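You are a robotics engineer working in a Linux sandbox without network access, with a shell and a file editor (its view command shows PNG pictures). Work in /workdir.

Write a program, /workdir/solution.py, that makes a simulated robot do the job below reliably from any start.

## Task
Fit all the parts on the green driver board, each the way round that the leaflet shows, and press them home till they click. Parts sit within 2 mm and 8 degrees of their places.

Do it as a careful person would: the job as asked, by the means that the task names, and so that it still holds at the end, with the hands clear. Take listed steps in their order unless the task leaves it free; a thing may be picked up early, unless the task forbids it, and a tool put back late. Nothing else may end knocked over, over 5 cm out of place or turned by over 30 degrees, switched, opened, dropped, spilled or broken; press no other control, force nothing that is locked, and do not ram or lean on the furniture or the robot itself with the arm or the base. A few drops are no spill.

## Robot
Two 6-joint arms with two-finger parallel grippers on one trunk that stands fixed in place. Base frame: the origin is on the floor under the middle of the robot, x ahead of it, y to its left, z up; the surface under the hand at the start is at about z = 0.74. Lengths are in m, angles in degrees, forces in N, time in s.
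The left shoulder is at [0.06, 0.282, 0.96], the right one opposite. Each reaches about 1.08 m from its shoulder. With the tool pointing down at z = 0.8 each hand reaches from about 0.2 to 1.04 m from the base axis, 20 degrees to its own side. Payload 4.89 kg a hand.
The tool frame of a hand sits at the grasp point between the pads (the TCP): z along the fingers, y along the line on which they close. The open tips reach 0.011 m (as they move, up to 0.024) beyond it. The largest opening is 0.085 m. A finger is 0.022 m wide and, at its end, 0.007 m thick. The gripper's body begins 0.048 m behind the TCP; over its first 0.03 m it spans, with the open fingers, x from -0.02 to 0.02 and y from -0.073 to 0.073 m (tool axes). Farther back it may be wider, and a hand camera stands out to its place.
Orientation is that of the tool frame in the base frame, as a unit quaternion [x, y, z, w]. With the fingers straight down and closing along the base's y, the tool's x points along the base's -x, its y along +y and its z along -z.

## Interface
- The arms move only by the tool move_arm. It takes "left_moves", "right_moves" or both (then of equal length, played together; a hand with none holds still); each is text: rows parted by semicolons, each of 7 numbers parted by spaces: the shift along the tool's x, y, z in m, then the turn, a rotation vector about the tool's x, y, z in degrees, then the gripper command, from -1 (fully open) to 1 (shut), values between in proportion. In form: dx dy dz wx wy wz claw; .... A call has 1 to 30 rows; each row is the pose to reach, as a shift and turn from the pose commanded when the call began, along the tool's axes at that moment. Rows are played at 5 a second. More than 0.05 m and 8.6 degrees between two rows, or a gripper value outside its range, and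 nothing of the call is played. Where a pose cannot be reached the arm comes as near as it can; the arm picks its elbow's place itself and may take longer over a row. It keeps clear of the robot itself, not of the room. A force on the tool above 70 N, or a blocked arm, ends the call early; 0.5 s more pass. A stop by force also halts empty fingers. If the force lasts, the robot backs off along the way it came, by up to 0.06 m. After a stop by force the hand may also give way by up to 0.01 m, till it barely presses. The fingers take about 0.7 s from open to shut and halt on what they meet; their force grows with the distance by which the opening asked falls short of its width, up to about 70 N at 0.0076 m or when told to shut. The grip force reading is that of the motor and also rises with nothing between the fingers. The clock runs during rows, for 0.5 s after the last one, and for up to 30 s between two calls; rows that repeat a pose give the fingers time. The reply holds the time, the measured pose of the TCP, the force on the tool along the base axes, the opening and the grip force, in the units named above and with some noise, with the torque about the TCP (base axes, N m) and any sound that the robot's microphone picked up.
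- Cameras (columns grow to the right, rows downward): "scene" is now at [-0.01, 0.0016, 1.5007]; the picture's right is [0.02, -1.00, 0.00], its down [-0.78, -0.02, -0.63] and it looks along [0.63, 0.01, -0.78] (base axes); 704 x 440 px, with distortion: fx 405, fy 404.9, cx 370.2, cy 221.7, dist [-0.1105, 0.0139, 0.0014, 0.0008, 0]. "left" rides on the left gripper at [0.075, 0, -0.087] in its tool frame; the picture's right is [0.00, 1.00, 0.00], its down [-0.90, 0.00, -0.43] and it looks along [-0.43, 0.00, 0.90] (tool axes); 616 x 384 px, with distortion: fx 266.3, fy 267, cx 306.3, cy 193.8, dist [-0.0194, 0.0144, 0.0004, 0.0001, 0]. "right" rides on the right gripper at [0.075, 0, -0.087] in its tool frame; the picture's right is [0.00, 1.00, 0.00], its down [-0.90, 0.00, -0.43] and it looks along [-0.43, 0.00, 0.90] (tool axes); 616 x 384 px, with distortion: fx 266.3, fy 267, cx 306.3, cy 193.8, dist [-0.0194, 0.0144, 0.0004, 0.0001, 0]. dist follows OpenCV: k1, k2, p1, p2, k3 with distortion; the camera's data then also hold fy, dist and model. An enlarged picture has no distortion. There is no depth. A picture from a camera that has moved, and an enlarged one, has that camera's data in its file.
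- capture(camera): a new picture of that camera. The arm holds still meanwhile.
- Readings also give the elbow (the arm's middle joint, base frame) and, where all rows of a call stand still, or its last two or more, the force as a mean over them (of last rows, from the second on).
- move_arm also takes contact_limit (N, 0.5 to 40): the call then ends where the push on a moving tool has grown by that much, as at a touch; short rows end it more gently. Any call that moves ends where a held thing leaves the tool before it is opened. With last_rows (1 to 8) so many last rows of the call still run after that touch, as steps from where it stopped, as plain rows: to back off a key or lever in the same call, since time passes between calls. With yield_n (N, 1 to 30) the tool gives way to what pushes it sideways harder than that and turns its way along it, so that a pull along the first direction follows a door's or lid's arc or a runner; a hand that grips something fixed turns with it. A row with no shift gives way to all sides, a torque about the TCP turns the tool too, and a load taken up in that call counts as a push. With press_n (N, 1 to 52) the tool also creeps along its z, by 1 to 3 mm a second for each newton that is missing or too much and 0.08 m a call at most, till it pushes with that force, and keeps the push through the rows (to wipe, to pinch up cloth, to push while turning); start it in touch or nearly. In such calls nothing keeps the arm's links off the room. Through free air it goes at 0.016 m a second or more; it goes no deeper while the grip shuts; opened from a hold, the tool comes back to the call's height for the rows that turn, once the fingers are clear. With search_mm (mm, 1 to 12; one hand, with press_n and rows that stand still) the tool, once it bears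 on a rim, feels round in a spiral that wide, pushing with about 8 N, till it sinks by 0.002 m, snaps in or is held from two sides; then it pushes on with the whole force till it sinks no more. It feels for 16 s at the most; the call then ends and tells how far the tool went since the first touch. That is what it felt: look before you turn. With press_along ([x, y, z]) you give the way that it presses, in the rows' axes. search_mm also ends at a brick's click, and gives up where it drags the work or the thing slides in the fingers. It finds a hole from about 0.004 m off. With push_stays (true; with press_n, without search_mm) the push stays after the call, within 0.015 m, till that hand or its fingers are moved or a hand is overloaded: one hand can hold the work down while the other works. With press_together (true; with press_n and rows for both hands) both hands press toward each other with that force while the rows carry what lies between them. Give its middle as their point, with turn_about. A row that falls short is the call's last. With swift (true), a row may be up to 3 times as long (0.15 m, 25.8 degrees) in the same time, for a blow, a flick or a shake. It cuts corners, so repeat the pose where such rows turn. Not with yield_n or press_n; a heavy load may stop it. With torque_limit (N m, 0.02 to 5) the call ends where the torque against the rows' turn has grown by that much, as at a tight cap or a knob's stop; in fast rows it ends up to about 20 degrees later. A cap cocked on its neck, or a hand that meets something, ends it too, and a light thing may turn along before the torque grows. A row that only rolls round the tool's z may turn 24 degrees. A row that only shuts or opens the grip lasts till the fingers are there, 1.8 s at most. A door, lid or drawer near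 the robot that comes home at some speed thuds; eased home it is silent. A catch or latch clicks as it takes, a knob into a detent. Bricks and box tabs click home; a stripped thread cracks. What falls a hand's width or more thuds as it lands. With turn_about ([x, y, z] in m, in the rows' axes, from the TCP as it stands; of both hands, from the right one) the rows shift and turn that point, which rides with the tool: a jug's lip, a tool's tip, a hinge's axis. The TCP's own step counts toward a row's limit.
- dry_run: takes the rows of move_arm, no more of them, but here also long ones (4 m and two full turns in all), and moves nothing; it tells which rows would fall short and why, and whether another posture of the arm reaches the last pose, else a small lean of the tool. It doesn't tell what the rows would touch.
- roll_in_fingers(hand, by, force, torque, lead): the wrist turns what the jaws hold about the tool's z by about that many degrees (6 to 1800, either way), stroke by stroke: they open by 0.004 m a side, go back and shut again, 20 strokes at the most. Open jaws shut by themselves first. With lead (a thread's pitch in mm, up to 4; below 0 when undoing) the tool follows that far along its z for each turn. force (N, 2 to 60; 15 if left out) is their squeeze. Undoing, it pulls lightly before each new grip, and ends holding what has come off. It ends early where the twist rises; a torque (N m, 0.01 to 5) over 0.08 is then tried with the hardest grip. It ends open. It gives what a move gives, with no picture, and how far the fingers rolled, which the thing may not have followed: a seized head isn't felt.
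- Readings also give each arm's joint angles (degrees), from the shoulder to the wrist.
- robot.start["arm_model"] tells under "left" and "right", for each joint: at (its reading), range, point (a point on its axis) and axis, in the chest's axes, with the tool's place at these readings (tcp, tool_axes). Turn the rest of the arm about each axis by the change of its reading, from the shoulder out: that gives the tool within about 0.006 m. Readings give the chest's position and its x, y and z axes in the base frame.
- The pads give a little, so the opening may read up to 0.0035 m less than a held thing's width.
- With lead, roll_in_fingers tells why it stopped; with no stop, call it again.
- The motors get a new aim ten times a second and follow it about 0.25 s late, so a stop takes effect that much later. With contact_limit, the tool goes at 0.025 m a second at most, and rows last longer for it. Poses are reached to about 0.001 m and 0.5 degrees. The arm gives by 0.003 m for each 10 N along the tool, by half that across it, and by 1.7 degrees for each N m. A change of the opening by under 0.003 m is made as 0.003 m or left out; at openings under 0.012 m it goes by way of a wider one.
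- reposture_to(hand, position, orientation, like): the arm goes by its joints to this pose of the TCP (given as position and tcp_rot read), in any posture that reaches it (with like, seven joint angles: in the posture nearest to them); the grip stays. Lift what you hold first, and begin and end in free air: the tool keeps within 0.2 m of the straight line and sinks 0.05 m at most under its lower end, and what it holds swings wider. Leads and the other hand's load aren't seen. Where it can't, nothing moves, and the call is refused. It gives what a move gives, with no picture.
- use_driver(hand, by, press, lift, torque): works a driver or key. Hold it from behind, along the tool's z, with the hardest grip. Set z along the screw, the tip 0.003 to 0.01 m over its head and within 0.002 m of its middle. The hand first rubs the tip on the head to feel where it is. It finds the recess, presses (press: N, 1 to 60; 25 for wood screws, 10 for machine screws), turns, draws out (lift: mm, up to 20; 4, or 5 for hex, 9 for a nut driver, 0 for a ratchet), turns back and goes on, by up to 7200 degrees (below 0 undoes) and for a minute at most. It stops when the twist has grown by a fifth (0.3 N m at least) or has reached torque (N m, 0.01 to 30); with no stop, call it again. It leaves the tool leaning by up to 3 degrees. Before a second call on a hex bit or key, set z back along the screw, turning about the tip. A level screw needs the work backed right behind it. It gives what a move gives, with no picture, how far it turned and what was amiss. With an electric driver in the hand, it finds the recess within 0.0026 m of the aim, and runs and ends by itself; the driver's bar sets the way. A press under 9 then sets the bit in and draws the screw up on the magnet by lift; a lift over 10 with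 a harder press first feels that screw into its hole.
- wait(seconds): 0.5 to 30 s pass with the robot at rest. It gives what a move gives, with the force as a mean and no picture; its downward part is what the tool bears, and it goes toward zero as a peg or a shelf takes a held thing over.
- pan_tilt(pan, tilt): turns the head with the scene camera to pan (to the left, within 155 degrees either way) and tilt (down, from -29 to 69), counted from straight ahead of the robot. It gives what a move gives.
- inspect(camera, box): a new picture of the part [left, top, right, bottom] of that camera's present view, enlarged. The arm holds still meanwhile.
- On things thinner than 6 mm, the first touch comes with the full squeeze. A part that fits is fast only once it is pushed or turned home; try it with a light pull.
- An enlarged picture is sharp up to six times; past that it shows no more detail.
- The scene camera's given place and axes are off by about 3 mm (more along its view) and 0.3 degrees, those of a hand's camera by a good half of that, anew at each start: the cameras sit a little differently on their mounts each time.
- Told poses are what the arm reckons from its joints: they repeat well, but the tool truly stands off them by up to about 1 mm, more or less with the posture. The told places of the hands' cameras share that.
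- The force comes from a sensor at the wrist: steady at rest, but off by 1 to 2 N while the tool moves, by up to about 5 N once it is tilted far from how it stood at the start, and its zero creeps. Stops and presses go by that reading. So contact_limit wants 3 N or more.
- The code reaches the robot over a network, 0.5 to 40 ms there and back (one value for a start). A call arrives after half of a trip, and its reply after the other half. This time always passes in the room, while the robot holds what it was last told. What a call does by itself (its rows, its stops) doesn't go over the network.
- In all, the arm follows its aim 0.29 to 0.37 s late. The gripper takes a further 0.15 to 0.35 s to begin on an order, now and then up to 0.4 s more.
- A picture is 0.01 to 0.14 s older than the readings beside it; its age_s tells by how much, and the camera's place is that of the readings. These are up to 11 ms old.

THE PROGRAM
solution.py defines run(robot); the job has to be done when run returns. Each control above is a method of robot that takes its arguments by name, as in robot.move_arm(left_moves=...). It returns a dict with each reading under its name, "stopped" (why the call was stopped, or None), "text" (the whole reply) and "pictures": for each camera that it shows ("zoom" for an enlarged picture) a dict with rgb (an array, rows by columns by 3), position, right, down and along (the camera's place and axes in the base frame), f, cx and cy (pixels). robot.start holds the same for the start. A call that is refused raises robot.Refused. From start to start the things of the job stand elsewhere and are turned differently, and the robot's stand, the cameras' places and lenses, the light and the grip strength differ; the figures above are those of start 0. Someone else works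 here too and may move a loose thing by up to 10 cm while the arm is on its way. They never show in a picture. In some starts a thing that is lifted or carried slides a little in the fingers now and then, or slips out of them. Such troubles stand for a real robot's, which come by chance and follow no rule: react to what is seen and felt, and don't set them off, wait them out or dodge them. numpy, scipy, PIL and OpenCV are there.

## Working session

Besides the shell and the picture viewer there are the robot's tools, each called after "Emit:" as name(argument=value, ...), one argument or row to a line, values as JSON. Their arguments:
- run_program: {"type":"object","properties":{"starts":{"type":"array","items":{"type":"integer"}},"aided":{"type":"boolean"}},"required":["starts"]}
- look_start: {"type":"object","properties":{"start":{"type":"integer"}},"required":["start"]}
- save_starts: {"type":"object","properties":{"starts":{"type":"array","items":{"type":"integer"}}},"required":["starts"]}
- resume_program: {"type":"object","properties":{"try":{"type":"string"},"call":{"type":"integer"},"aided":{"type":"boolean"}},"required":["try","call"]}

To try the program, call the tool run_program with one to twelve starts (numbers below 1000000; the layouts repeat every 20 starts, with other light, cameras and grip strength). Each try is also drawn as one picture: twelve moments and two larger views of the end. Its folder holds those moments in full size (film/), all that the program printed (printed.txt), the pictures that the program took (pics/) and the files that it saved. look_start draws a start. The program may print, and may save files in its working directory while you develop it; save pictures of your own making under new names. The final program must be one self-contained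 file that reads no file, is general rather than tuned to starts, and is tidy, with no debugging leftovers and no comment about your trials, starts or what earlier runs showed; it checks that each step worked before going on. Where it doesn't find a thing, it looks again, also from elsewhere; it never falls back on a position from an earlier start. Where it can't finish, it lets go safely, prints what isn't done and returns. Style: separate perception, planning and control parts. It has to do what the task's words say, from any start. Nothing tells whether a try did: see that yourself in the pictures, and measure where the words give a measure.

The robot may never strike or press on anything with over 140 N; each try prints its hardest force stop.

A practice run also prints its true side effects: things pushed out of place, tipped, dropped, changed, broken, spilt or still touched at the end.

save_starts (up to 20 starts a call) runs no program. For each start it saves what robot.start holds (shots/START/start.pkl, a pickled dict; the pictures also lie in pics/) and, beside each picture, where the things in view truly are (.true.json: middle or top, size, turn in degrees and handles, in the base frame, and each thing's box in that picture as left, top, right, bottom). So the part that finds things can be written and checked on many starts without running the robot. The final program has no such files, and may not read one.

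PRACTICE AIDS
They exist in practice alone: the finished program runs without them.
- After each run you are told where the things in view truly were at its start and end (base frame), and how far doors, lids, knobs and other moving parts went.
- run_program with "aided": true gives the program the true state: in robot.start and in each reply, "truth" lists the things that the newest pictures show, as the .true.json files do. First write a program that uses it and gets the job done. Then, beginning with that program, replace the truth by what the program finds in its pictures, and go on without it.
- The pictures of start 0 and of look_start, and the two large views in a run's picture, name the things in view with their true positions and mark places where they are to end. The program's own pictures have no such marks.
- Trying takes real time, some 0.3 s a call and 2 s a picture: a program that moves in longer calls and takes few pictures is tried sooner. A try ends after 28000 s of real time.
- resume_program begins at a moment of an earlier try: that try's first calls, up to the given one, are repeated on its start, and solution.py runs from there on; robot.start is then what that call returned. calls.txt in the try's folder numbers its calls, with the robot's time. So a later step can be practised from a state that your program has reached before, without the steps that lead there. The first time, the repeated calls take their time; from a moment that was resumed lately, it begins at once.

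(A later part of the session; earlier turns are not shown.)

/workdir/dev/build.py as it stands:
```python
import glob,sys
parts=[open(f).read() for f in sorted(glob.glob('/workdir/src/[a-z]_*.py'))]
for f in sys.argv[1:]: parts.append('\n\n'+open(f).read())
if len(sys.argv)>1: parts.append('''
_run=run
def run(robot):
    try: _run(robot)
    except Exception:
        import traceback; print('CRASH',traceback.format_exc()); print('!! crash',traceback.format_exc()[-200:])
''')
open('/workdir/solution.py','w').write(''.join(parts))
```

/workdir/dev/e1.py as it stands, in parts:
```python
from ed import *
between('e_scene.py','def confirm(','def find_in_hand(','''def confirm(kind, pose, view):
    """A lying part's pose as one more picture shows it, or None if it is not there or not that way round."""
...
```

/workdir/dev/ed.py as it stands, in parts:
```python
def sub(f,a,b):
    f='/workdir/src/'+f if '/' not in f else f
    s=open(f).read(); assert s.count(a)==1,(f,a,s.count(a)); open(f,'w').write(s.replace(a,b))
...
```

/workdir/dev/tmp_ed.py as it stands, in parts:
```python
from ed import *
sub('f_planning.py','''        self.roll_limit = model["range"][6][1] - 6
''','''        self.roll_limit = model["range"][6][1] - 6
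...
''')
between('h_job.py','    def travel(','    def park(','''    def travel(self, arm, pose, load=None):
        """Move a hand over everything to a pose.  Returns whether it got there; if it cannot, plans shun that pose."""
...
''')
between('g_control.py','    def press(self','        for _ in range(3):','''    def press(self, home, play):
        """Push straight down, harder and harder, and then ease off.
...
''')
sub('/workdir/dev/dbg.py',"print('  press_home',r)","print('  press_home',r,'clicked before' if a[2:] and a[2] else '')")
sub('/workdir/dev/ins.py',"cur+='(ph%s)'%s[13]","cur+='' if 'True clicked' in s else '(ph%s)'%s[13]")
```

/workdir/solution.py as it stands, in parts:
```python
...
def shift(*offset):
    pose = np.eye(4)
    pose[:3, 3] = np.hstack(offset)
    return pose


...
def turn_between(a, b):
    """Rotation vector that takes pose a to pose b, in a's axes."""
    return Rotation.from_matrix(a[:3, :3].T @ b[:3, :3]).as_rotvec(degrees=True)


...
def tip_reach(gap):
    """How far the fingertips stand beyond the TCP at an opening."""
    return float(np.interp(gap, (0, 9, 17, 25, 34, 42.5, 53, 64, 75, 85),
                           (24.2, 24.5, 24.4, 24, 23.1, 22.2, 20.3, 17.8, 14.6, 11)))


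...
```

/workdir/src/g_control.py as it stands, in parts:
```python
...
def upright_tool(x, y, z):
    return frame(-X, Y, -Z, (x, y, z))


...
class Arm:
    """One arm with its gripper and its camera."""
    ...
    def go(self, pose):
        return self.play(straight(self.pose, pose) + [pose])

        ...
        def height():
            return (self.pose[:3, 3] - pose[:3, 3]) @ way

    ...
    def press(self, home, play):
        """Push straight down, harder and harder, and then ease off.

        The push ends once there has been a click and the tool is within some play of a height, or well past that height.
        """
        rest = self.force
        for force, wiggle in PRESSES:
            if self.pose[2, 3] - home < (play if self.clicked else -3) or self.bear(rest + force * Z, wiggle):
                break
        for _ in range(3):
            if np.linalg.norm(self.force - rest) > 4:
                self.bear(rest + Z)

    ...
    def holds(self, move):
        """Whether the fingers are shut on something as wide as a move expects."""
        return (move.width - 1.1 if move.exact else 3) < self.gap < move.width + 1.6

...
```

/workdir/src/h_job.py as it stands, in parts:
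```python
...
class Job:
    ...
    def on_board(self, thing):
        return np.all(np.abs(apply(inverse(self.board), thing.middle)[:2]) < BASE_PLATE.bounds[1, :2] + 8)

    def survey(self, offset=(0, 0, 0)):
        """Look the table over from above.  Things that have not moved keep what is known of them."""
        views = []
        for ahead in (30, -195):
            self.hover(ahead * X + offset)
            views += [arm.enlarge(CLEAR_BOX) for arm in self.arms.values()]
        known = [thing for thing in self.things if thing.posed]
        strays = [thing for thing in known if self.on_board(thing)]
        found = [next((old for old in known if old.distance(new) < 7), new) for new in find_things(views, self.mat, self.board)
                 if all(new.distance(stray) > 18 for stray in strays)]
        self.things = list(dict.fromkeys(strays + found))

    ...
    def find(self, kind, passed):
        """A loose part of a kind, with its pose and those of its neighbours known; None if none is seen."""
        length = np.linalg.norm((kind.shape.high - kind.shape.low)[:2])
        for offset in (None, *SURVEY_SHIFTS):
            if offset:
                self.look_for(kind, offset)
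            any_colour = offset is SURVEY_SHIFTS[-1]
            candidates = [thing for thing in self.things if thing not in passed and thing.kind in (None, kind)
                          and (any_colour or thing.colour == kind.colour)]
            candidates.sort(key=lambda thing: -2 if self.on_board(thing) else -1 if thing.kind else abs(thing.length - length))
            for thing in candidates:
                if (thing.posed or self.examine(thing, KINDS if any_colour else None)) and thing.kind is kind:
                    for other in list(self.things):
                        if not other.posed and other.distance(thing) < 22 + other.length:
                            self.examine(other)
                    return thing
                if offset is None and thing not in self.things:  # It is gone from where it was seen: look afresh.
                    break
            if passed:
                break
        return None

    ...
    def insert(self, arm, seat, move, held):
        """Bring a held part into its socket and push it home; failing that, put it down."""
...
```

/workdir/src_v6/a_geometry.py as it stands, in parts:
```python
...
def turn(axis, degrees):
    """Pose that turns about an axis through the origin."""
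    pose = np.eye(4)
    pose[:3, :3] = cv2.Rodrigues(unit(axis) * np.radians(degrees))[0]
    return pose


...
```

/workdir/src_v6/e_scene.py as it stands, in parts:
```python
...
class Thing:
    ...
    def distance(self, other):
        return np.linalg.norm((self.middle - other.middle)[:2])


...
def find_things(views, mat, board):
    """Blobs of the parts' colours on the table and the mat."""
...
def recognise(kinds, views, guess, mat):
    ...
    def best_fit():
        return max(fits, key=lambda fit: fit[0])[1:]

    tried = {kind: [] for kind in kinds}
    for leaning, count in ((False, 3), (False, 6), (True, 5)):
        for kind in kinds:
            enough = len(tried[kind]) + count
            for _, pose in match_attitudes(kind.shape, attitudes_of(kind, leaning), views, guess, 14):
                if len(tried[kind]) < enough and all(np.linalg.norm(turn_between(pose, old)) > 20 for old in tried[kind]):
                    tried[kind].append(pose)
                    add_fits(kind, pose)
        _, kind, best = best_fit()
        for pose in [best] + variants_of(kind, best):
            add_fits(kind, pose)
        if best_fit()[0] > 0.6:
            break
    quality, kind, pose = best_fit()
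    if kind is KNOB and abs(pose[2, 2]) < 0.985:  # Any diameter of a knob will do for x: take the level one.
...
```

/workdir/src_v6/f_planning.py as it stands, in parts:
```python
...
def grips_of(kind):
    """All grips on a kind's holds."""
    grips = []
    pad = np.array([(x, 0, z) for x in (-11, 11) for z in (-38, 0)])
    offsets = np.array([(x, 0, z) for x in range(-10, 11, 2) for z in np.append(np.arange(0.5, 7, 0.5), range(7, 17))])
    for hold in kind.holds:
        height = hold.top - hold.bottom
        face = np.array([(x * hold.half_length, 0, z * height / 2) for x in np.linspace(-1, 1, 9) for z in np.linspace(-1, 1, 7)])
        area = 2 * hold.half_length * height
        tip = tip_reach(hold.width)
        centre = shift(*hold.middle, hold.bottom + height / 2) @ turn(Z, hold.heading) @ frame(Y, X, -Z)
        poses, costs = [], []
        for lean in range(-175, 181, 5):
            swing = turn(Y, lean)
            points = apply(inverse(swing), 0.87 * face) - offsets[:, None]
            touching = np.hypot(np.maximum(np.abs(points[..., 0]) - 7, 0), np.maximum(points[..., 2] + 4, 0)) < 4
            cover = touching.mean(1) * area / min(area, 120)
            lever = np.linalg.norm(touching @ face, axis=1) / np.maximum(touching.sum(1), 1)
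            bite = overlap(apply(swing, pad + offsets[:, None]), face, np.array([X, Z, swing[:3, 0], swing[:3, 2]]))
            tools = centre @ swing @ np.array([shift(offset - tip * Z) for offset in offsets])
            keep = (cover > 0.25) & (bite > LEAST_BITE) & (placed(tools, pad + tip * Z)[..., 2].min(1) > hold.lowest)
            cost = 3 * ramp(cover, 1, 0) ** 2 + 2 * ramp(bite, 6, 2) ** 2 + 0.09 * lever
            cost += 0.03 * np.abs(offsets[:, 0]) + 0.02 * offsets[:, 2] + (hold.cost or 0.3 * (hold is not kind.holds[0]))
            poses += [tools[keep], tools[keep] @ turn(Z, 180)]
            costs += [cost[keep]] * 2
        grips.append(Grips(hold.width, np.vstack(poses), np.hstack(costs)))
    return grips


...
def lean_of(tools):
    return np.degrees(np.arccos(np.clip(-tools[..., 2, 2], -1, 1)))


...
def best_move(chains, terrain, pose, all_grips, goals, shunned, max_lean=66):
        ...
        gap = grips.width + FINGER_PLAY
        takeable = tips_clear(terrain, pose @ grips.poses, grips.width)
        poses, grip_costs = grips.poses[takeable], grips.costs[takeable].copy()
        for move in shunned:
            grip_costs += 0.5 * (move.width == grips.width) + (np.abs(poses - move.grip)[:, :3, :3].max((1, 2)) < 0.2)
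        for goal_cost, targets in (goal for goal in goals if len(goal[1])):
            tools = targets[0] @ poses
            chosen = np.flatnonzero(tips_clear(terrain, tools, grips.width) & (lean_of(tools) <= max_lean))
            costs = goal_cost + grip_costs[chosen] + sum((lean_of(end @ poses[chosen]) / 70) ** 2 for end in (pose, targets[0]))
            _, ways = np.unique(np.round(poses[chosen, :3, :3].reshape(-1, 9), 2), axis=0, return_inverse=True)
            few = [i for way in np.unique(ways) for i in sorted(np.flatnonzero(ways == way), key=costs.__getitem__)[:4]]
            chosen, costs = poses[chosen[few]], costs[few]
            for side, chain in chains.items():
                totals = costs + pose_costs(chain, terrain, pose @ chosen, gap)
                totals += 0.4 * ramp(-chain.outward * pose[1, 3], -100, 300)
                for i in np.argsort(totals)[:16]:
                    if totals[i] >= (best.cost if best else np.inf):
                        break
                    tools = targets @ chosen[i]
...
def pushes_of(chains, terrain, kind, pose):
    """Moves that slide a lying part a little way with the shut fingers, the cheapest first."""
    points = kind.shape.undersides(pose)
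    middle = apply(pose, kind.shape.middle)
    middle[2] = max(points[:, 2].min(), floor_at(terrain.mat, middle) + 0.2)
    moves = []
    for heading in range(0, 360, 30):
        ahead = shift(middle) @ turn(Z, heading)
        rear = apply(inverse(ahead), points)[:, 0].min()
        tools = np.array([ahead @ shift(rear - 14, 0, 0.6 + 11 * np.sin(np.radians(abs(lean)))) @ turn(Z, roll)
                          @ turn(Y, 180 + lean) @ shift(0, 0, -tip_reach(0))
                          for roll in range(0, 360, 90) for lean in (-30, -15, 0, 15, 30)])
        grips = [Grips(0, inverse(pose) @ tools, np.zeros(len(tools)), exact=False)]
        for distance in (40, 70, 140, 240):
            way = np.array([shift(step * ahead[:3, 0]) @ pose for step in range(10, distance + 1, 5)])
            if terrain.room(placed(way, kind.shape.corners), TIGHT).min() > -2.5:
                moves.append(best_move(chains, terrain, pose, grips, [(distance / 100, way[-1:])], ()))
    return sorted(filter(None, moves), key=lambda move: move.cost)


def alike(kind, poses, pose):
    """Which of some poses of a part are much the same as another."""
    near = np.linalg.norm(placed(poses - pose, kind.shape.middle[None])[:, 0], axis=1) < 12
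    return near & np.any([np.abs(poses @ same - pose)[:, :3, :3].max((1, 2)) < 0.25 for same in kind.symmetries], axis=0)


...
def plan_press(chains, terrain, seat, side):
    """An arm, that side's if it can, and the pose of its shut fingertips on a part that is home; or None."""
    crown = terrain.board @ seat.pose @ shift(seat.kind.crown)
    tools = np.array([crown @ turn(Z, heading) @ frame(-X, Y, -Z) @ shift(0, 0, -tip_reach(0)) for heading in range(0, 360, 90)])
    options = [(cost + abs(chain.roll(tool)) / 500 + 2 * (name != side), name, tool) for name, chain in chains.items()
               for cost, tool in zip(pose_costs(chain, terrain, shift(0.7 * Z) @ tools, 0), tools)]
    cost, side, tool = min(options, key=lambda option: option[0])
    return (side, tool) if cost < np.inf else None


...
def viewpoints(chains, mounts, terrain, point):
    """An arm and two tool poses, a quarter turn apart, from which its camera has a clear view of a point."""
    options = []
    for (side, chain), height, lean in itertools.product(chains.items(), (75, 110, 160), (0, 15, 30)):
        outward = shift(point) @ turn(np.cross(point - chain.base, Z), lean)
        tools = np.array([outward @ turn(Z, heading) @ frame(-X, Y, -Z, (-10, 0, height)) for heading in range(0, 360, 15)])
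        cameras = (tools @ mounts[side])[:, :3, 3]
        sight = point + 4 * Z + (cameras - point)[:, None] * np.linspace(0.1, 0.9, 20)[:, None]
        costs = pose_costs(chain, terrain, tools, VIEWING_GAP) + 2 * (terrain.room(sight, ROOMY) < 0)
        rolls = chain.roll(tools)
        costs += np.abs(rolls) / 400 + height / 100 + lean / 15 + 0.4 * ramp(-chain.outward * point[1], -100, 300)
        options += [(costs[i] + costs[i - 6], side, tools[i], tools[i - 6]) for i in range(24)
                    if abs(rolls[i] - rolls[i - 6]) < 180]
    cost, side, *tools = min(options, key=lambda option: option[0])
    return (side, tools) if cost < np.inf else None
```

```bash
cd /workdir; cat > /tmp/e4.py <<'E'
import sys; sys.path.insert(0,'/workdir/dev')
from ed import *
sub('e_scene.py','''                if len(tried[kind]) < enough and all(np.linalg.norm(turn_between(pose, old)) > 20 for old in tried[kind]):
''','''                if len(tried[kind]) == enough:
                    break
                if all(np.linalg.norm(turn_between(pose, old)) > 20 for old in tried[kind]):
''')
sub('f_planning.py','''z * height / 2) for x in np.linspace(-1, 1, 9) for z''','''z * height / 2)
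                         for x in np.linspace(-1, 1, 9) for z''')
sub('f_planning.py','''            cost += 0.03 * np.abs(offsets[:, 0]) + 0.02 * offsets[:, 2] + (hold.cost or 0.3 * (hold is not kind.holds[0]))
''','''            cost += 0.03 * np.abs(offsets[:, 0]) + 0.02 * offsets[:, 2]
            cost += hold.cost or 0.3 * (hold is not kind.holds[0])
''')
sub('f_planning.py','''            costs = goal_cost + grip_costs[chosen] + sum((lean_of(end @ poses[chosen]) / 70) ** 2 for end in (pose, targets[0]))
''','''            costs = goal_cost + grip_costs[chosen]
            costs += sum((lean_of(end @ poses[chosen]) / 70) ** 2 for end in (pose, targets[0]))
''')
sub('f_planning.py','''    return near & np.any([np.abs(poses @ same - pose)[:, :3, :3].max((1, 2)) < 0.25 for same in kind.symmetries], axis=0)
''','''    turned = [np.abs(poses @ same - pose)[:, :3, :3].max((1, 2)) for same in kind.symmetries]
    return near & (np.min(turned, axis=0) < 0.25)
''')
sub('f_planning.py','''shift(0, 0, -tip_reach(0)) for heading in range(0, 360, 90)])''','''shift(0, 0, -tip_reach(0))
                      for heading in range(0, 360, 90)])''')
sub('f_planning.py','''(-10, 0, height)) for heading in range(0, 360, 15)])''','''(-10, 0, height))
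                          for heading in range(0, 360, 15)])''')
sub('g_control.py','''        The push ends once there has been a click and the tool is within some play of a height, or well past that height.
''','''        The push ends once there has been a click and the tool is within some play of a height, or is well past it.
''')
sub('h_job.py','''        found = [next((old for old in known if old.distance(new) < 7), new) for new in find_things(views, self.mat, self.board)
''','''        found = [next((old for old in known if old.distance(new) < 7), new)
                 for new in find_things(views, self.mat, self.board)
''')
sub('h_job.py','''            candidates.sort(key=lambda thing: -2 if self.on_board(thing) else -1 if thing.kind else abs(thing.length - length))
            for thing in candidates:
''','''            for thing in sorted(candidates, key=rank):
''')
sub('h_job.py','''        length = np.linalg.norm((kind.shape.high - kind.shape.low)[:2])
        for offset in (None''','''        def rank(thing):
            """What lies on the board comes first, then what is known, then what has about the right size."""
            length = np.linalg.norm((kind.shape.high - kind.shape.low)[:2])
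            return -2 if self.on_board(thing) else -1 if thing.kind else abs(thing.length - length)

        for offset in (None''')
E
cd dev && python /tmp/e4.py && python build.py && awk 'length>120' ../solution.py | wc -l; ls; sed -n 1,40p t36.py
```

```text
0
base0.py
build.py
crop.py
data.py
dbg.py
e1.py
e10.py
e11.py
e12.py
e2.py
e3.py
e4.py
e5.py
ed.py
fitp.py
fz.py
hh.py
ih.py
ins.py
lg.py
lg.sh
lib.py
mont.py
ortho.py
params.py
sh.py
t1.py
t10.py
t11.py
t12.py
t13.py
t14.py
t15.py
t16.py
t17.py
t18.py
t19.py
t2.py
t20.py
t21.py
t22.py
t23.py
t24.py
t25.py
t26.py
t27.py
t28.py
t29.py
t3.py
t30.py
t31.py
t32.py
t33.py
t34.py
t35.py
t36.py
t4.py
t40.py
t41.py
t42.py
t43.py
t44.py
t45.py
t46.py
t47.py
t48.py
t5.py
t6.py
t7.py
t8.py
t9.py
tmp_ed.py
util.py
x0.py
x1.py
x2.py
x4.py
x5.py
x6.py
from t34 import *
rng=np.random.default_rng(int(sys.argv[1]))
if sys.argv[1]=='0':
    board=shift(660,100,740)@turn(Z,-90)
    for p in ((-325,20,0),(-305,48,8)):
        for h in (60,90): sim(board,FUSE,rests(FUSE,unit(FUSE.sides[0]),apply(board,[p]),[h])[0],SEATS[7],str((p,h)))
import io,contextlib
n=0;t0=time.time()
while time.time()-t0<400:
    board=shift(rng.uniform(610,760),rng.uniform(-45,105),740)@turn(Z,-90)
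    seat=SEATS[rng.choice([0,1,3,4,5,6,7,8,10,11,12,13])]; k=seat.kind
    ups=[Z]*3*bool(k.spare_lean)+[unit(k.back)]+list(side_ups(k))[:2]; up=ups[rng.integers(len(ups))]
    p=np.array([rng.uniform(-315,315),rng.uniform(-240,140),0]); p[2]=floor_at(board,apply(board,p))-740
    pose=rests(k,up,apply(board,[p]),[rng.uniform(0,360)])[0]
    T=Terrain(board,board,[],[]); c=apply(pose,k.shape.corners)
    if T.height(c,SNUG).max()>740+p[2]+.1 or T.height(c,TIGHT).min()<740+p[2]-.1: continue
    b=io.StringIO()
    with contextlib.redirect_stdout(b): sim(board,k,pose,seat,'b%d,%d p%d,%d up%s'%(*board[:2,3],*p[:2],up.round(1)))
    n+=1; s=b.getvalue()
    if 'FAIL' in s or s.count('|')>2 or 'w0' in s: print(s[:260].strip(),flush=True)
print(n)
```

```bash
cd /workdir/dev && python build.py dbg.py && cd .. && python -c "import solution"; df -h /workdir | tail -1
```

```text
/dev/vda        252G   11G   71G  14% /
```

Emit:
run_program(
  starts=[85,86,87,89,90,92,94,95],
)

```text
start 85: the program ran to its end; ended at 1144 s after 636 calls; force stops 0; side effects: none; picture: runs/025_start85/film.png
truly, at the start (base frame, m): controller module middle [0.529, -0.047, 0.755], turned 153.0 degrees; red driver module middle [0.788, -0.091, 0.755], turned -24.0 degrees; red driver module middle [0.598, -0.175, 0.755], turned 15.0 degrees; red driver module middle [0.687, -0.248, 0.755], turned -73.0 degrees; display module middle [0.556, 0.289, 0.754], turned -47.0 degrees; blue relay middle [0.746, 0.176, 0.756], turned -55.0 degrees; blue relay middle [0.709, 0.292, 0.756], turned -146.0 degrees; yellow blade fuse middle [0.709, 0.253, 0.75], turned -120.0 degrees; green terminal plug middle [0.759, -0.165, 0.754], turned 59.0 degrees; green terminal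 plug middle [0.713, -0.176, 0.754], turned 66.0 degrees; green terminal plug middle [0.598, -0.268, 0.754], turned -15.0 degrees; orange terminal plug middle [0.771, 0.094, 0.753], turned -16.0 degrees; black knob middle [0.56, -0.14, 0.755], turned -32.0 degrees; black knob middle [0.457, -0.177, 0.747], turned -80.0 degrees; folded teal t-shirt middle [0.665, -0.437, 0.771], turned -89.0 degrees; folded teal t-shirt middle [0.668, -0.433, 0.75], turned -91.0 degrees
truly, at the end (base frame, m): controller module middle [0.618, 0.073, 0.777], turned -90.0 degrees; red driver module middle [0.668, -0.083, 0.781], turned -90.0 degrees; red driver module middle [0.668, -0.043, 0.781], turned -90.0 degrees; red driver module middle [0.668, -0.003, 0.781], turned -90.0 degrees; display module middle [0.618, 0.003, 0.777], turned -90.0 degrees; blue relay middle [0.708, 0.045, 0.782], turned -90.0 degrees; blue relay middle [0.668, 0.045, 0.782], turned -90.0 degrees; yellow blade fuse middle [0.668, 0.091, 0.779], turned 90.0 degrees; green terminal plug middle [0.712, -0.043, 0.779], turned -90.0 degrees; green terminal plug middle [0.712, -0.003, 0.779], turned -90.0 degrees; green terminal plug middle [0.712, -0.083, 0.779], turned -90.0 degrees; orange terminal plug middle [0.712, 0.091, 0.779], turned -90.0 degrees; black knob middle [0.618, -0.085, 0.784], turned -68.0 degrees; black knob middle [0.618, -0.047, 0.784], turned -77.0 degrees; green driver board middle [0.66, 0.005, 0.767], turned -90.0 degrees; grey work board middle [0.66, 0.005, 0.747], turned -90.0 degrees
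All the parts are home.

start 86: the program ran to its end; ended at 1218 s after 661 calls; force stops 0; side effects: none; picture: runs/025_start86/film.png
truly, at the start (base frame, m): controller module middle [0.6, 0.124, 0.755], turned 84.0 degrees; red driver module middle [0.665, -0.191, 0.755], turned 100.0 degrees; red driver module middle [0.704, -0.241, 0.755], turned -45.0 degrees; display module middle [0.471, 0.222, 0.746], turned -134.0 degrees; blue relay middle [0.802, 0.174, 0.756], turned 139.0 degrees; blue relay middle [0.815, 0.317, 0.756], turned 92.0 degrees; yellow blade fuse middle [0.727, 0.255, 0.75], turned -139.0 degrees; green terminal plug middle [0.827, 0.019, 0.754], turned -107.0 degrees; green terminal plug middle [0.844, -0.152, 0.754], turned 40.0 degrees; green terminal plug middle [0.701, -0.284, 0.754], turned 109.0 degrees; orange terminal plug middle [0.745, 0.199, 0.753], turned -15.0 degrees; black knob middle [0.561, -0.159, 0.755], turned 21.0 degrees; black knob middle [0.617, -0.267, 0.755], turned -170.0 degrees; green driver board middle [0.71, 0.005, 0.767], turned -90.0 degrees; grey work board middle [0.71, 0.005, 0.747], turned -90.0 degrees; folded teal t-shirt middle [0.715, -0.437, 0.771], turned -89.0 degrees
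truly, at the end (base frame, m): controller module middle [0.668, 0.073, 0.778], turned -90.0 degrees; red driver module middle [0.718, -0.083, 0.781], turned -90.0 degrees; red driver module middle [0.718, -0.003, 0.781], turned -90.0 degrees; red driver module middle [0.718, -0.043, 0.781], turned -90.0 degrees; display module middle [0.668, 0.003, 0.777], turned -90.0 degrees; blue relay middle [0.758, 0.045, 0.782], turned 90.0 degrees; blue relay middle [0.718, 0.045, 0.782], turned 90.0 degrees; yellow blade fuse middle [0.718, 0.091, 0.779], turned 90.0 degrees; green terminal plug middle [0.762, -0.043, 0.779], turned -90.0 degrees; green terminal plug middle [0.762, -0.083, 0.779], turned -90.0 degrees; green terminal plug middle [0.762, -0.003, 0.779], turned -90.0 degrees; orange terminal plug middle [0.762, 0.091, 0.779], turned -91.0 degrees; black knob middle [0.668, -0.085, 0.784], turned 13.0 degrees; black knob middle [0.668, -0.047, 0.784], turned -168.0 degrees; green driver board middle [0.71, 0.005, 0.767], turned -90.0 degrees; grey work board middle [0.71, 0.005, 0.747], turned -90.0 degrees
All the parts are home.

start 87: the program ran to its end; ended at 1119 s after 630 calls; force stops 3, the hardest at 70 N; side effects: none; picture: runs/025_start87/film.png
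truly, at the start (base frame, m): controller module middle [0.531, 0.085, 0.755], turned -101.0 degrees; red driver module middle [0.635, -0.084, 0.755], turned 75.0 degrees; red driver module middle [0.761, -0.039, 0.755], turned 93.0 degrees; red driver module middle [0.762, -0.171, 0.755], turned 146.0 degrees; display module middle [0.491, 0.377, 0.751], turned -177.0 degrees; blue relay middle [0.796, 0.249, 0.756], turned -26.0 degrees; blue relay middle [0.776, 0.373, 0.756], turned -5.0 degrees; yellow blade fuse middle [0.742, 0.339, 0.75], turned -113.0 degrees; green terminal plug middle [0.792, 0.015, 0.754], turned -93.0 degrees; green terminal plug middle [0.799, -0.154, 0.754], turned -117.0 degrees; orange terminal plug middle [0.777, 0.176, 0.753], turned 138.0 degrees; black knob middle [0.528, -0.035, 0.755], turned 123.0 degrees; black knob middle [0.451, -0.162, 0.748], turned -105.0 degrees; green driver board middle [0.66, 0.105, 0.767], turned -90.0 degrees; grey work board middle [0.66, 0.105, 0.747], turned -90.0 degrees; folded teal t-shirt middle [0.665, -0.337, 0.771], turned -89.0 degrees
truly, at the end (base frame, m): controller module middle [0.618, 0.173, 0.777], turned -90.0 degrees; red driver module middle [0.667, 0.057, 0.781], turned -90.0 degrees; red driver module middle [0.667, 0.097, 0.781], turned -90.0 degrees; red driver module middle [0.667, 0.017, 0.781], turned -90.0 degrees; display module middle [0.617, 0.103, 0.776], turned -90.0 degrees; blue relay middle [0.708, 0.145, 0.782], turned -90.0 degrees; blue relay middle [0.668, 0.145, 0.782], turned -91.0 degrees; yellow blade fuse middle [0.668, 0.191, 0.779], turned 90.0 degrees; green terminal plug middle [0.711, 0.017, 0.779], turned -90.0 degrees; green terminal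 plug middle [0.711, 0.057, 0.779], turned -90.0 degrees; green terminal plug middle [0.711, 0.097, 0.779], turned -91.0 degrees; orange terminal plug middle [0.712, 0.191, 0.779], turned -90.0 degrees; black knob middle [0.617, 0.015, 0.784], turned 166.0 degrees; black knob middle [0.617, 0.053, 0.784], turned -56.0 degrees; green driver board middle [0.659, 0.105, 0.767], turned -90.0 degrees; grey work board middle [0.66, 0.105, 0.747], turned -90.0 degrees
All the parts are home.

start 89: the program ran to its end; ended at 1207 s after 690 calls; force stops 0; side effects: none; picture: runs/025_start89/film.png
truly, at the start (base frame, m): controller module middle [0.626, 0.058, 0.755], turned 155.0 degrees; red driver module middle [0.789, -0.202, 0.755], turned -3.0 degrees; red driver module middle [0.882, -0.127, 0.755], turned -19.0 degrees; red driver module middle [0.888, -0.27, 0.755], turned 70.0 degrees; display module middle [0.626, 0.211, 0.754], turned -113.0 degrees; blue relay middle [0.806, 0.1, 0.756], turned 112.0 degrees; blue relay middle [0.9, 0.265, 0.756], turned 85.0 degrees; yellow blade fuse middle [0.841, 0.19, 0.75], turned -126.0 degrees; green terminal plug middle [0.875, -0.045, 0.754], turned -37.0 degrees; green terminal plug middle [0.721, -0.261, 0.754], turned -31.0 degrees; green terminal plug middle [0.907, -0.32, 0.754], turned 166.0 degrees; orange terminal plug middle [0.881, 0.038, 0.753], turned 179.0 degrees; black knob middle [0.647, -0.024, 0.755], turned 148.0 degrees; black knob middle [0.607, -0.292, 0.755], turned 139.0 degrees; teal t-shirt middle [0.755, 0.429, 0.779], its own corners (two of the hem, then the upper outer ends) [[0.75, 0.348, 0.746], [0.732, 0.424, 0.745], [0.853, 0.445, 0.745], [0.682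, 0.368, 0.747]], the middle of its top edge [0.808, 0.521, 0.746], 17% lying open; white basket middle [0.765, 0.42, 0.78], turned 0.0 degrees
truly, at the end (base frame, m): controller module middle [0.718, 0.023, 0.777], turned -90.0 degrees; red driver module middle [0.768, -0.053, 0.781], turned -90.0 degrees; red driver module middle [0.768, -0.093, 0.781], turned -90.0 degrees; red driver module middle [0.768, -0.133, 0.781], turned -90.0 degrees; display module middle [0.718, -0.047, 0.777], turned -90.0 degrees; blue relay middle [0.808, -0.005, 0.782], turned 90.0 degrees; blue relay middle [0.768, -0.005, 0.782], turned 90.0 degrees; yellow blade fuse middle [0.768, 0.041, 0.779], turned 90.0 degrees; green terminal plug middle [0.812, -0.093, 0.779], turned -90.0 degrees; green terminal plug middle [0.812, -0.053, 0.779], turned -90.0 degrees; green terminal plug middle [0.812, -0.133, 0.779], turned -90.0 degrees; orange terminal plug middle [0.812, 0.041, 0.779], turned -90.0 degrees; black knob middle [0.718, -0.135, 0.784], turned 156.0 degrees; black knob middle [0.718, -0.097, 0.784], turned 139.0 degrees; green driver board middle [0.76, -0.045, 0.767], turned -90.0 degrees; grey work board middle [0.76, -0.045, 0.747], turned -90.0 degrees
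All the parts are home.

start 90: the program ran to its end; ended at 1118 s after 608 calls; force stops 0; side effects: none; picture: runs/025_start90/film.png
truly, at the start (base frame, m): controller module middle [0.622, 0.099, 0.755], turned 123.0 degrees; red driver module middle [0.753, -0.248, 0.755], turned -79.0 degrees; red driver module middle [0.793, -0.198, 0.755], turned -176.0 degrees; red driver module middle [0.712, -0.283, 0.755], turned -178.0 degrees; display module middle [0.586, 0.239, 0.749], turned 37.0 degrees; blue relay middle [0.896, -0.086, 0.756], turned -91.0 degrees; blue relay middle [0.712, 0.212, 0.756], turned 0.0 degrees; yellow blade fuse middle [0.776, 0.256, 0.75], turned -99.0 degrees; green terminal plug middle [0.893, -0.252, 0.754], turned 41.0 degrees; green terminal plug middle [0.797, -0.317, 0.754], turned 45.0 degrees; orange terminal plug middle [0.708, 0.135, 0.753], turned -174.0 degrees; black knob middle [0.645, -0.104, 0.755], turned 1.0 degrees; black knob middle [0.541, -0.024, 0.747], turned -123.0 degrees; teal t-shirt middle [0.755, 0.429, 0.779], its own corners (two of the hem, then the upper outer ends) [[0.75, 0.348, 0.746], [0.732, 0.424, 0.745], [0.853, 0.445, 0.745], [0.682, 0.368, 0.747]], the middle of its top edge [0.808, 0.521, 0.746], 17% lying open; white basket middle [0.765, 0.42, 0.78], turned 0.0 degrees; green driver board middle [0.76, -0.045, 0.767], turned -90.0 degrees
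truly, at the end (base frame, m): controller module middle [0.718, 0.023, 0.777], turned -90.0 degrees; red driver module middle [0.768, -0.053, 0.781], turned -90.0 degrees; red driver module middle [0.768, -0.133, 0.781], turned -90.0 degrees; red driver module middle [0.768, -0.093, 0.781], turned -90.0 degrees; display module middle [0.718, -0.047, 0.776], turned -90.0 degrees; blue relay middle [0.768, -0.005, 0.782], turned -90.0 degrees; blue relay middle [0.808, -0.005, 0.782], turned -90.0 degrees; yellow blade fuse middle [0.768, 0.041, 0.779], turned 89.0 degrees; green terminal plug middle [0.812, -0.093, 0.779], turned -90.0 degrees; green terminal plug middle [0.812, -0.053, 0.779], turned -90.0 degrees; green terminal plug middle [0.812, -0.133, 0.779], turned -90.0 degrees; orange terminal plug middle [0.812, 0.041, 0.779], turned -90.0 degrees; black knob middle [0.718, -0.135, 0.784], turned -7.0 degrees; black knob middle [0.718, -0.097, 0.784], turned -132.0 degrees; green driver board middle [0.76, -0.045, 0.767], turned -90.0 degrees; grey work board middle [0.76, -0.045, 0.747], turned -90.0 degrees
All the parts are home.

start 92: the program ran to its end; ended at 1041 s after 598 calls; force stops 1, the hardest at 70 N; side effects: none; picture: runs/025_start92/film.png
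truly, at the start (base frame, m): controller module middle [0.485, 0.246, 0.755], turned -71.0 degrees; red driver module middle [0.633, -0.052, 0.755], turned 4.0 degrees; red driver module middle [0.59, -0.07, 0.755], turned -7.0 degrees; red driver module middle [0.595, -0.159, 0.759], turned -90.0 degrees; blue relay middle [0.627, 0.275, 0.756], turned -94.0 degrees; blue relay middle [0.692, 0.382, 0.756], turned -153.0 degrees; yellow blade fuse middle [0.546, 0.422, 0.747], turned 94.0 degrees; green terminal plug middle [0.735, -0.078, 0.754], turned -88.0 degrees; green terminal plug middle [0.738, -0.114, 0.754], turned 127.0 degrees; green terminal plug middle [0.576, -0.117, 0.754], turned 55.0 degrees; orange terminal plug middle [0.739, 0.32, 0.753], turned -35.0 degrees; black knob middle [0.484, -0.181, 0.755], turned -25.0 degrees; teal t-shirt middle [0.605, 0.579, 0.779], its own corners (two of the hem, then the upper outer ends) [[0.6, 0.498, 0.746], [0.582, 0.574, 0.745], [0.703, 0.595, 0.745], [0.532, 0.518, 0.747]], the middle of its top edge [0.658, 0.671, 0.746], 17% lying open; white basket middle [0.615, 0.57, 0.78], turned 0.0 degrees; folded teal t-shirt middle [0.615, -0.337, 0.771], turned -89.0 degrees; folded teal t-shirt middle [0.618, -0.333, 0.75], turned -91.0 degrees
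truly, at the end (base frame, m): controller module middle [0.568, 0.173, 0.777], turned -90.0 degrees; red driver module middle [0.618, 0.097, 0.781], turned -90.0 degrees; red driver module middle [0.618, 0.017, 0.781], turned -90.0 degrees; red driver module middle [0.618, 0.057, 0.781], turned -90.0 degrees; display module middle [0.568, 0.103, 0.776], turned -90.0 degrees; blue relay middle [0.658, 0.145, 0.782], turned -90.0 degrees; blue relay middle [0.618, 0.145, 0.782], turned -90.0 degrees; yellow blade fuse middle [0.618, 0.191, 0.779], turned 90.0 degrees; green terminal plug middle [0.662, 0.057, 0.779], turned -90.0 degrees; green terminal plug middle [0.662, 0.017, 0.78], turned -90.0 degrees; green terminal plug middle [0.662, 0.097, 0.779], turned -90.0 degrees; orange terminal plug middle [0.662, 0.191, 0.779], turned -90.0 degrees; black knob middle [0.568, 0.053, 0.784], turned -123.0 degrees; black knob middle [0.568, 0.015, 0.784], turned -23.0 degrees; driver board leaflet middle [0.879, 0.172, 0.873], turned -90.0 degrees; green driver board middle [0.61, 0.105, 0.767], turned -90.0 degrees
All the parts are home.

start 94: the program ran to its end; ended at 1172 s after 650 calls; force stops 1, the hardest at 70 N; side effects: none; picture: runs/025_start94/film.png
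truly, at the start (base frame, m): controller module middle [0.487, -0.052, 0.755], turned 3.0 degrees; red driver module middle [0.73, -0.033, 0.755], turned 109.0 degrees; red driver module middle [0.595, -0.157, 0.759], turned 0.0 degrees; red driver module middle [0.633, -0.224, 0.755], turned -29.0 degrees; blue relay middle [0.74, 0.034, 0.756], turned -117.0 degrees; blue relay middle [0.742, 0.287, 0.756], turned -91.0 degrees; yellow blade fuse middle [0.717, 0.346, 0.75], turned 10.0 degrees; green terminal plug middle [0.629, -0.123, 0.754], turned -173.0 degrees; green terminal plug middle [0.724, -0.115, 0.754], turned -36.0 degrees; green terminal plug middle [0.752, -0.164, 0.754], turned 59.0 degrees; orange terminal plug middle [0.738, 0.081, 0.753], turned -115.0 degrees; folded teal t-shirt middle [0.616, -0.387, 0.771], turned -89.0 degrees; folded teal t-shirt middle [0.618, -0.383, 0.75], turned -91.0 degrees; teal t-shirt middle [0.605, 0.529, 0.779], its own corners (two of the hem, then the upper outer ends) [[0.6, 0.449, 0.746], [0.582, 0.524, 0.745], [0.703, 0.546, 0.745], [0.532, 0.468, 0.747]], the middle of its top edge [0.658, 0.621, 0.746], 17% lying open; white basket middle [0.615, 0.52, 0.78], turned 0.0 degrees; green driver board middle [0.61, 0.055, 0.767], turned -90.0 degrees
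truly, at the end (base frame, m): controller module middle [0.568, 0.124, 0.778], turned -90.0 degrees; red driver module middle [0.618, -0.033, 0.781], turned -90.0 degrees; red driver module middle [0.618, 0.007, 0.781], turned -90.0 degrees; red driver module middle [0.618, 0.047, 0.781], turned -90.0 degrees; display module middle [0.568, 0.053, 0.776], turned -90.0 degrees; blue relay middle [0.618, 0.095, 0.782], turned -90.0 degrees; blue relay middle [0.658, 0.095, 0.782], turned -90.0 degrees; yellow blade fuse middle [0.618, 0.141, 0.779], turned 90.0 degrees; green terminal plug middle [0.662, 0.047, 0.779], turned -90.0 degrees; green terminal plug middle [0.662, 0.007, 0.779], turned -90.0 degrees; green terminal plug middle [0.662, -0.033, 0.779], turned -90.0 degrees; orange terminal plug middle [0.662, 0.141, 0.779], turned -90.0 degrees; black knob middle [0.568, 0.003, 0.784], turned -8.0 degrees; black knob middle [0.568, -0.035, 0.784], turned 92.0 degrees; green driver board middle [0.61, 0.055, 0.767], turned -90.0 degrees; grey work board middle [0.61, 0.055, 0.747], turned -90.0 degrees
All the parts are home.

start 95: the program ran to its end; ended at 1132 s after 657 calls; force stops 0; side effects: none; picture: runs/025_start95/film.png
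truly, at the start (base frame, m): controller module middle [0.534, 0.115, 0.755], turned 34.0 degrees; red driver module middle [0.791, -0.089, 0.755], turned 102.0 degrees; red driver module middle [0.691, -0.154, 0.755], turned -1.0 degrees; red driver module middle [0.623, -0.275, 0.755], turned 57.0 degrees; display module middle [0.575, 0.319, 0.75], turned -144.0 degrees; blue relay middle [0.659, 0.217, 0.756], turned 18.0 degrees; blue relay middle [0.718, 0.244, 0.756], turned -151.0 degrees; yellow blade fuse middle [0.651, 0.323, 0.747], turned 83.0 degrees; green terminal plug middle [0.657, -0.153, 0.754], turned -164.0 degrees; green terminal plug middle [0.6, -0.162, 0.754], turned 152.0 degrees; green terminal plug middle [0.614, -0.23, 0.754], turned 16.0 degrees; orange terminal plug middle [0.783, 0.124, 0.753], turned 80.0 degrees; black knob middle [0.559, -0.198, 0.755], turned 29.0 degrees; black knob middle [0.509, -0.238, 0.755], turned 180.0 degrees; folded teal t-shirt middle [0.666, -0.437, 0.771], turned -89.0 degrees; folded teal t-shirt middle [0.668, -0.433, 0.75], turned -91.0 degrees
truly, at the end (base frame, m): controller module middle [0.618, 0.073, 0.778], turned -90.0 degrees; red driver module middle [0.668, -0.083, 0.781], turned -90.0 degrees; red driver module middle [0.668, -0.003, 0.781], turned -90.0 degrees; red driver module middle [0.668, -0.043, 0.781], turned -90.0 degrees; display module middle [0.618, 0.003, 0.776], turned -90.0 degrees; blue relay middle [0.708, 0.045, 0.782], turned 90.0 degrees; blue relay middle [0.668, 0.045, 0.782], turned -90.0 degrees; yellow blade fuse middle [0.668, 0.091, 0.779], turned 89.0 degrees; green terminal plug middle [0.712, -0.003, 0.779], turned -90.0 degrees; green terminal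 plug middle [0.712, -0.083, 0.779], turned -90.0 degrees; green terminal plug middle [0.712, -0.043, 0.779], turned -90.0 degrees; orange terminal plug middle [0.712, 0.091, 0.779], turned -90.0 degrees; black knob middle [0.618, -0.047, 0.784], turned 29.0 degrees; black knob middle [0.618, -0.085, 0.784], turned 174.0 degrees; green driver board middle [0.66, 0.005, 0.767], turned -90.0 degrees; grey work board middle [0.66, 0.005, 0.747], turned -90.0 degrees
All the parts are home.
```

```bash
cd /workdir; python dev/ins.py 25; cp -r src src_v7
```

```text
025_start85 cont@125:(sv) S~-0.2!14(phT) | driv@229: t t S!32 | driv@303: t S!30 | driv@424: t t S!32 | disp@469: S!18 | rela@537: t S!44 | rela@640: t t S!31 | fuse@701: t S!21 | gree@816: L t S!10 | gree@926: t t S!15 | gree@1010: t S!15 | oran@1069: t S!11 | knob@1109: S!24 | knob@1137: S!19 
025_start86 cont@118:(sv) S!35 | driv@233: t S!30 | driv@320: t S!32 | driv@388: t S!33 | disp@437: S!32 | rela@539: t t S!38 | rela@668: t t S!44 | fuse@737: t S!21 | gree@800: t S!11 | gree@865: t S!20 | gree@1008: t(slip)(TRAVELFAIL)(sv) L t S!10 | oran@1087: t S!20 | knob@1120: S!8 | knob@1210:(sv) S!19 
025_start87 cont@108:(sv) S!34 | driv@194: t S!11 | driv@277: t S!23 | driv@367: t S!23 | disp@442: t S~4.3(70N)~1.5!16(phT) | rela@541: t t S!46 | rela@646: t t S!20 | fuse@718: t S!35 | gree@784: t S!12 | gree@851: t S!15(70N)~-0.1~4.3 | gree@943: t t S!22(70N)~-0.6 | oran@1026: t t S!13 | knob@1083: t S!15 | knob@1113: S!7 
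025_start89 cont@106:(sv) S!24 | driv@261: t t S(moved)(sv) S(slip)(sv)!14(phT) | driv@365: t t S!33 | driv@464: t t S!43 | disp@510: S!27 | rela@589: t S!18 | rela@703: L t S!37 | fuse@774: t S!23 | gree@894: t S(slip)(TRAVELFAIL)(sv) t S!10 | gree@951: t S!12 | gree@1037: t t S!23 | oran@1134: t t S!9 | knob@1170: S!25 | knob@1199: S!15 
025_start90 cont@115:(sv) S!21 | driv@195: t S!30 | driv@279: t S!31 | driv@358: t S!31 | disp@427: S~1.1!45(phT) | rela@493: t S!31 | rela@594: t t S!31 | fuse@704: L(push) L(push) S!24 | gree@781: t S!15 | gree@874: t t S!8 | gree@964: L t S!23 | oran@1042: t S!19 | knob@1079: S!14 | knob@1109: S!17 
025_start92 cont@121:(sv) S~-0.2!54(70N)~3.6(phT) | driv@201: t S!12 | driv@249: S!32 | driv@326: t S!31 | disp@389: t S!20 | rela@450: t S!32 | rela@578:(sv) t t S!40 | fuse@666: L t S!15 | gree@727: t S!14 | gree@794: t S!12 | gree@880: t t S!24 | oran@948: t S!21 | knob@999: t S!18 | knob@1034: S!9 
025_start94 cont@112:(sv) S!19 | driv@235: t t S!33 | driv@278: S!31 | driv@359: t S!33 | disp@428: S~1.4!46(70N)~3.2(phT) | rela@564: t(moved)(sv) t t S!44 | rela@658: t t S!32 | fuse@722: t S!15 | gree@789: t S!21 | gree@848: t S!11 | gree@939: t t S!29 | oran@1081: t(slip)(TRAVELFAIL)(sv) L t S!18 | knob@1125: S!18 | knob@1167: S!17 
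025_start95 cont@108:(sv) S!22 | driv@233: t t S!32 | driv@438: t t S(slip)(TRAVELFAIL)(sv) t t S!33 | driv@510: t S!30 | disp@584: t S~1.7!21(phT) | rela@648: t S!24 | rela@710: t S!30 | fuse@802: L t S!25 | gree@867: t S!12 | gree@925: t S!18 | gree@979: t S!12 | oran@1061: t S!12 | knob@1098: S!19 | knob@1126: S!8 
```

```bash
cd /workdir; python dev/lg.py 25_86 1120 1185 b | cut -c1-420; echo; python dev/lg.py 25_92 450 505 b | cut -c1-420; echo; python dev/lg.py 25_89 200 262 b | cut -c1-700; python dev/lg.py 25_92 85 122 | cut -c1-1200
```

```text
 |press_home True clicked before
1120 == FIT knob SPEED True call 607 MB 289
1130 things 1 d097
1136 strays [(-23,53,24),(22,55,17),(-75,54,15)] d098
1141 rec knob q 0.02 at [-22,65.2,17.3] off [12.6,-1.5,-18.7] up [0,1,0] d099 2.8
1156 rec knob q 0.09 at [31.5,43.8,77.1] off [-11.7,-9.8,41.1] up [0,0.71,0.71] d100 2.7
1172 rec knob q 0.07 at [-87.6,68.2,42] off [14.6,12.5,6] up [0,0.5,0.87] d101 2.5

 |press_home True clicked before
450 == FIT relay RELAYS,far True call 265 MB 237
456 rec display q 0.0 at [-297.9,80.2,26.2] off [-0.3,22.3,8.8] up [-1,0.02,-0.05] d042 16.5
482 things 8 d043
488 strays [] d044
494 rec relay q 0.73 at [-248.1,37.7,16.2] off [-1,-0.2,-0.8] up [1,0,0] d045 4.4
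494 PLAN relay RELAYS,near (left,table,w,19,,5,5,cam,0.1,up,[1,0,0],to,[385,240,747],c0.8) 1.5 |cf ([0.13,0.32,0],[0,0,0]),0.91) d046


202 things 13 d019
208 strays [] d020
213 rec driver q 0.76 at [-24.2,-236.8,10.6] off [1.1,-1.7,1.6] up [0,0,1] d021 2.0
213 PLAN driver BASE (right,seat,w,8.8,,0,0,cam,0,up,[0,0,1],to,[768,-53,772],c0.56) 0.1 |cf ([0.03,0.03,0],[0,0,0.1]),0.72) d022 |lower [-0.1,0.4,0.06] [0,-0.1,1.4] |op 0 8.7 |STOP right the held thing left the tool; the commanded pose is now the measured one
236 things 12 d023
242 strays [(9,10,27)] d024
247 rec driver q 0.61 at [8.7,8.1,46] off [-2.1,0.1,10] up [-0.06,-0.01,1] d025 2.1 |lower [0.41,0.89,9.1] [0.1,-0.1,1.4] touch |b [0.6,0.6,9.1] [-1,1,6] |b [0.3,0.9,8] [-3,1,14] |heard snap |b [-0.1,1.4,3.9] [0,1,14] |b [-0.1,1.9,3.7] [-1,2,9] |b [-0.5,1.5,3.8] [2,2,4] |press_home True
261 == FIT driver BASE True call 149 MB 224
 |ih ([0.2,0,-0.33],[0,1,0]) 0.59 d009 |board ([-0.41,-0.39,0],[0,0,0.1]) 0.82 d010 |lower [0.03,-0.22,6.58] [-0.4,-0.3,0.7] touch |b [0,-0.3,6.4] [-2,0,7] |b [0.1,-0.5,5.5] [-4,1,15] |b [0,-0.3,5.3] [-3,0,24] |b [0,-0.2,4.8] [-4,2,33] |b [-0.2,0.8,2.1] [-4,4,36] |b [-0.3,0.8,1.6] [-5,2,45] |b [-0.3,0.3,-0.1] [-4,1,48] |b [-0.3,0.3,-0.1] [-5,-1,54] |b [-0.2,0.2,-0.3] [-2,0,58] |b [-0.2,0.2,-0.3] [8,-3,16] |b [-0.2,0.4,-0.2] [7,-4,8] |b [-0.2,0.4,-0.2] [5,-2,4] |op 26.0 26.4 |lower [0.73,-0.22,6.6] [-1,0.3,1.1] touch |b [0.7,-0.2,6.2] [-2,0,6] |b [0.8,-0.2,5.9] [-5,1,17] |b [0.8,0,5.7] [-3,1,26] |b [0.8,0.2,5.5] [-5,1,34] |b [0.7,0.2,5.4] [-4,2,40] |b [0.7,0.2,5.4] [-4,3,49] |b [0.6,0.2,5.3] [-5,1,54] |heard snap |STOP left the force on the tool passed its limit at 70 N (the readings are from after the stop); the commanded pose is now the measured one |b [1.2,-0.8,3.5] [-4,1,6] |b [1.2,-0.8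,3.6] [-1,0,1] |press_home True
121 == FIT controller CONTROLLER True call 78 MB 216
```

```bash
cd /workdir; ls; ls tmp | head -60; ls runs | head -12; ls runs/001_start0/pics 2>/dev/null | head -30
```

```text
dev
pics
runs
shots
solution.py
src
src_v1
src_v2
src_v3
src_v4
src_v5
src_v6
src_v7
start0
tmp
P.pkl
PB.pkl
a.png
a.txt
b.png
b.txt
cal.pkl
fix0.pkl
left0.png
left1.png
o0
o1
p0.pkl
poses0.pkl
poses1.pkl
right0.png
right1.png
s1.txt
s11.txt
s12.txt
s2.txt
scene0.png
scene1.png
t35.txt
002_start1
003_start0
004_start0
005_start0
006_start0
007_start1
007_start17
007_start4
008_start1
008_start10
008_start12
008_start13
```

```bash
cd /workdir; ls runs/002_start1/pics runs/003_start0/pics | head -70
```

```text
runs/002_start1/pics:
000_scene.pngls: cannot access 'runs/003_start0/pics': No such file or directory
```

```bash
cd /workdir; ls runs/002_start1 runs/003_start0 runs/004_start0 | head -90
```

```text
runs/002_start1:
pics

runs/003_start0:
calls.txt
film.png
printed.txt
solution.py

runs/004_start0:
calls.txt
film.png
printed.txt
solution.py
```

```bash
cd /workdir/dev; cat > x7.py <<'E'
def run(robot):
    arm = Arm(robot, "right")
    pose = shift(745, 5, 1030) @ turn(Y, -25) @ upright_tool(0, 0, 0) @ turn(Z, 0)
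    arm.go(upright_tool(600, -30, 1080)); arm.go(pose)
    p = robot.capture(camera="right")["pictures"]["right"]
    cv2.imwrite("whole.png", p["rgb"][:, :, ::-1])
    for i, box in enumerate(((160, 60, 320, 160), (300, 60, 460, 160), (160, 140, 320, 240), (300, 140, 460, 240))):
        z = robot.inspect(camera="right", box=list(box))["pictures"]["zoom"]
        cv2.imwrite(f"z{i}.png", z["rgb"][:, :, ::-1])
E
python build.py x7.py; head -5 ../runs/025_start95/calls.txt | cut -c1-150
```

```text
1 1.5 s move_arm
2 1.5 s inspect
3 3.3 s move_arm
4 3.3 s inspect
5 6.0 s move_arm
```

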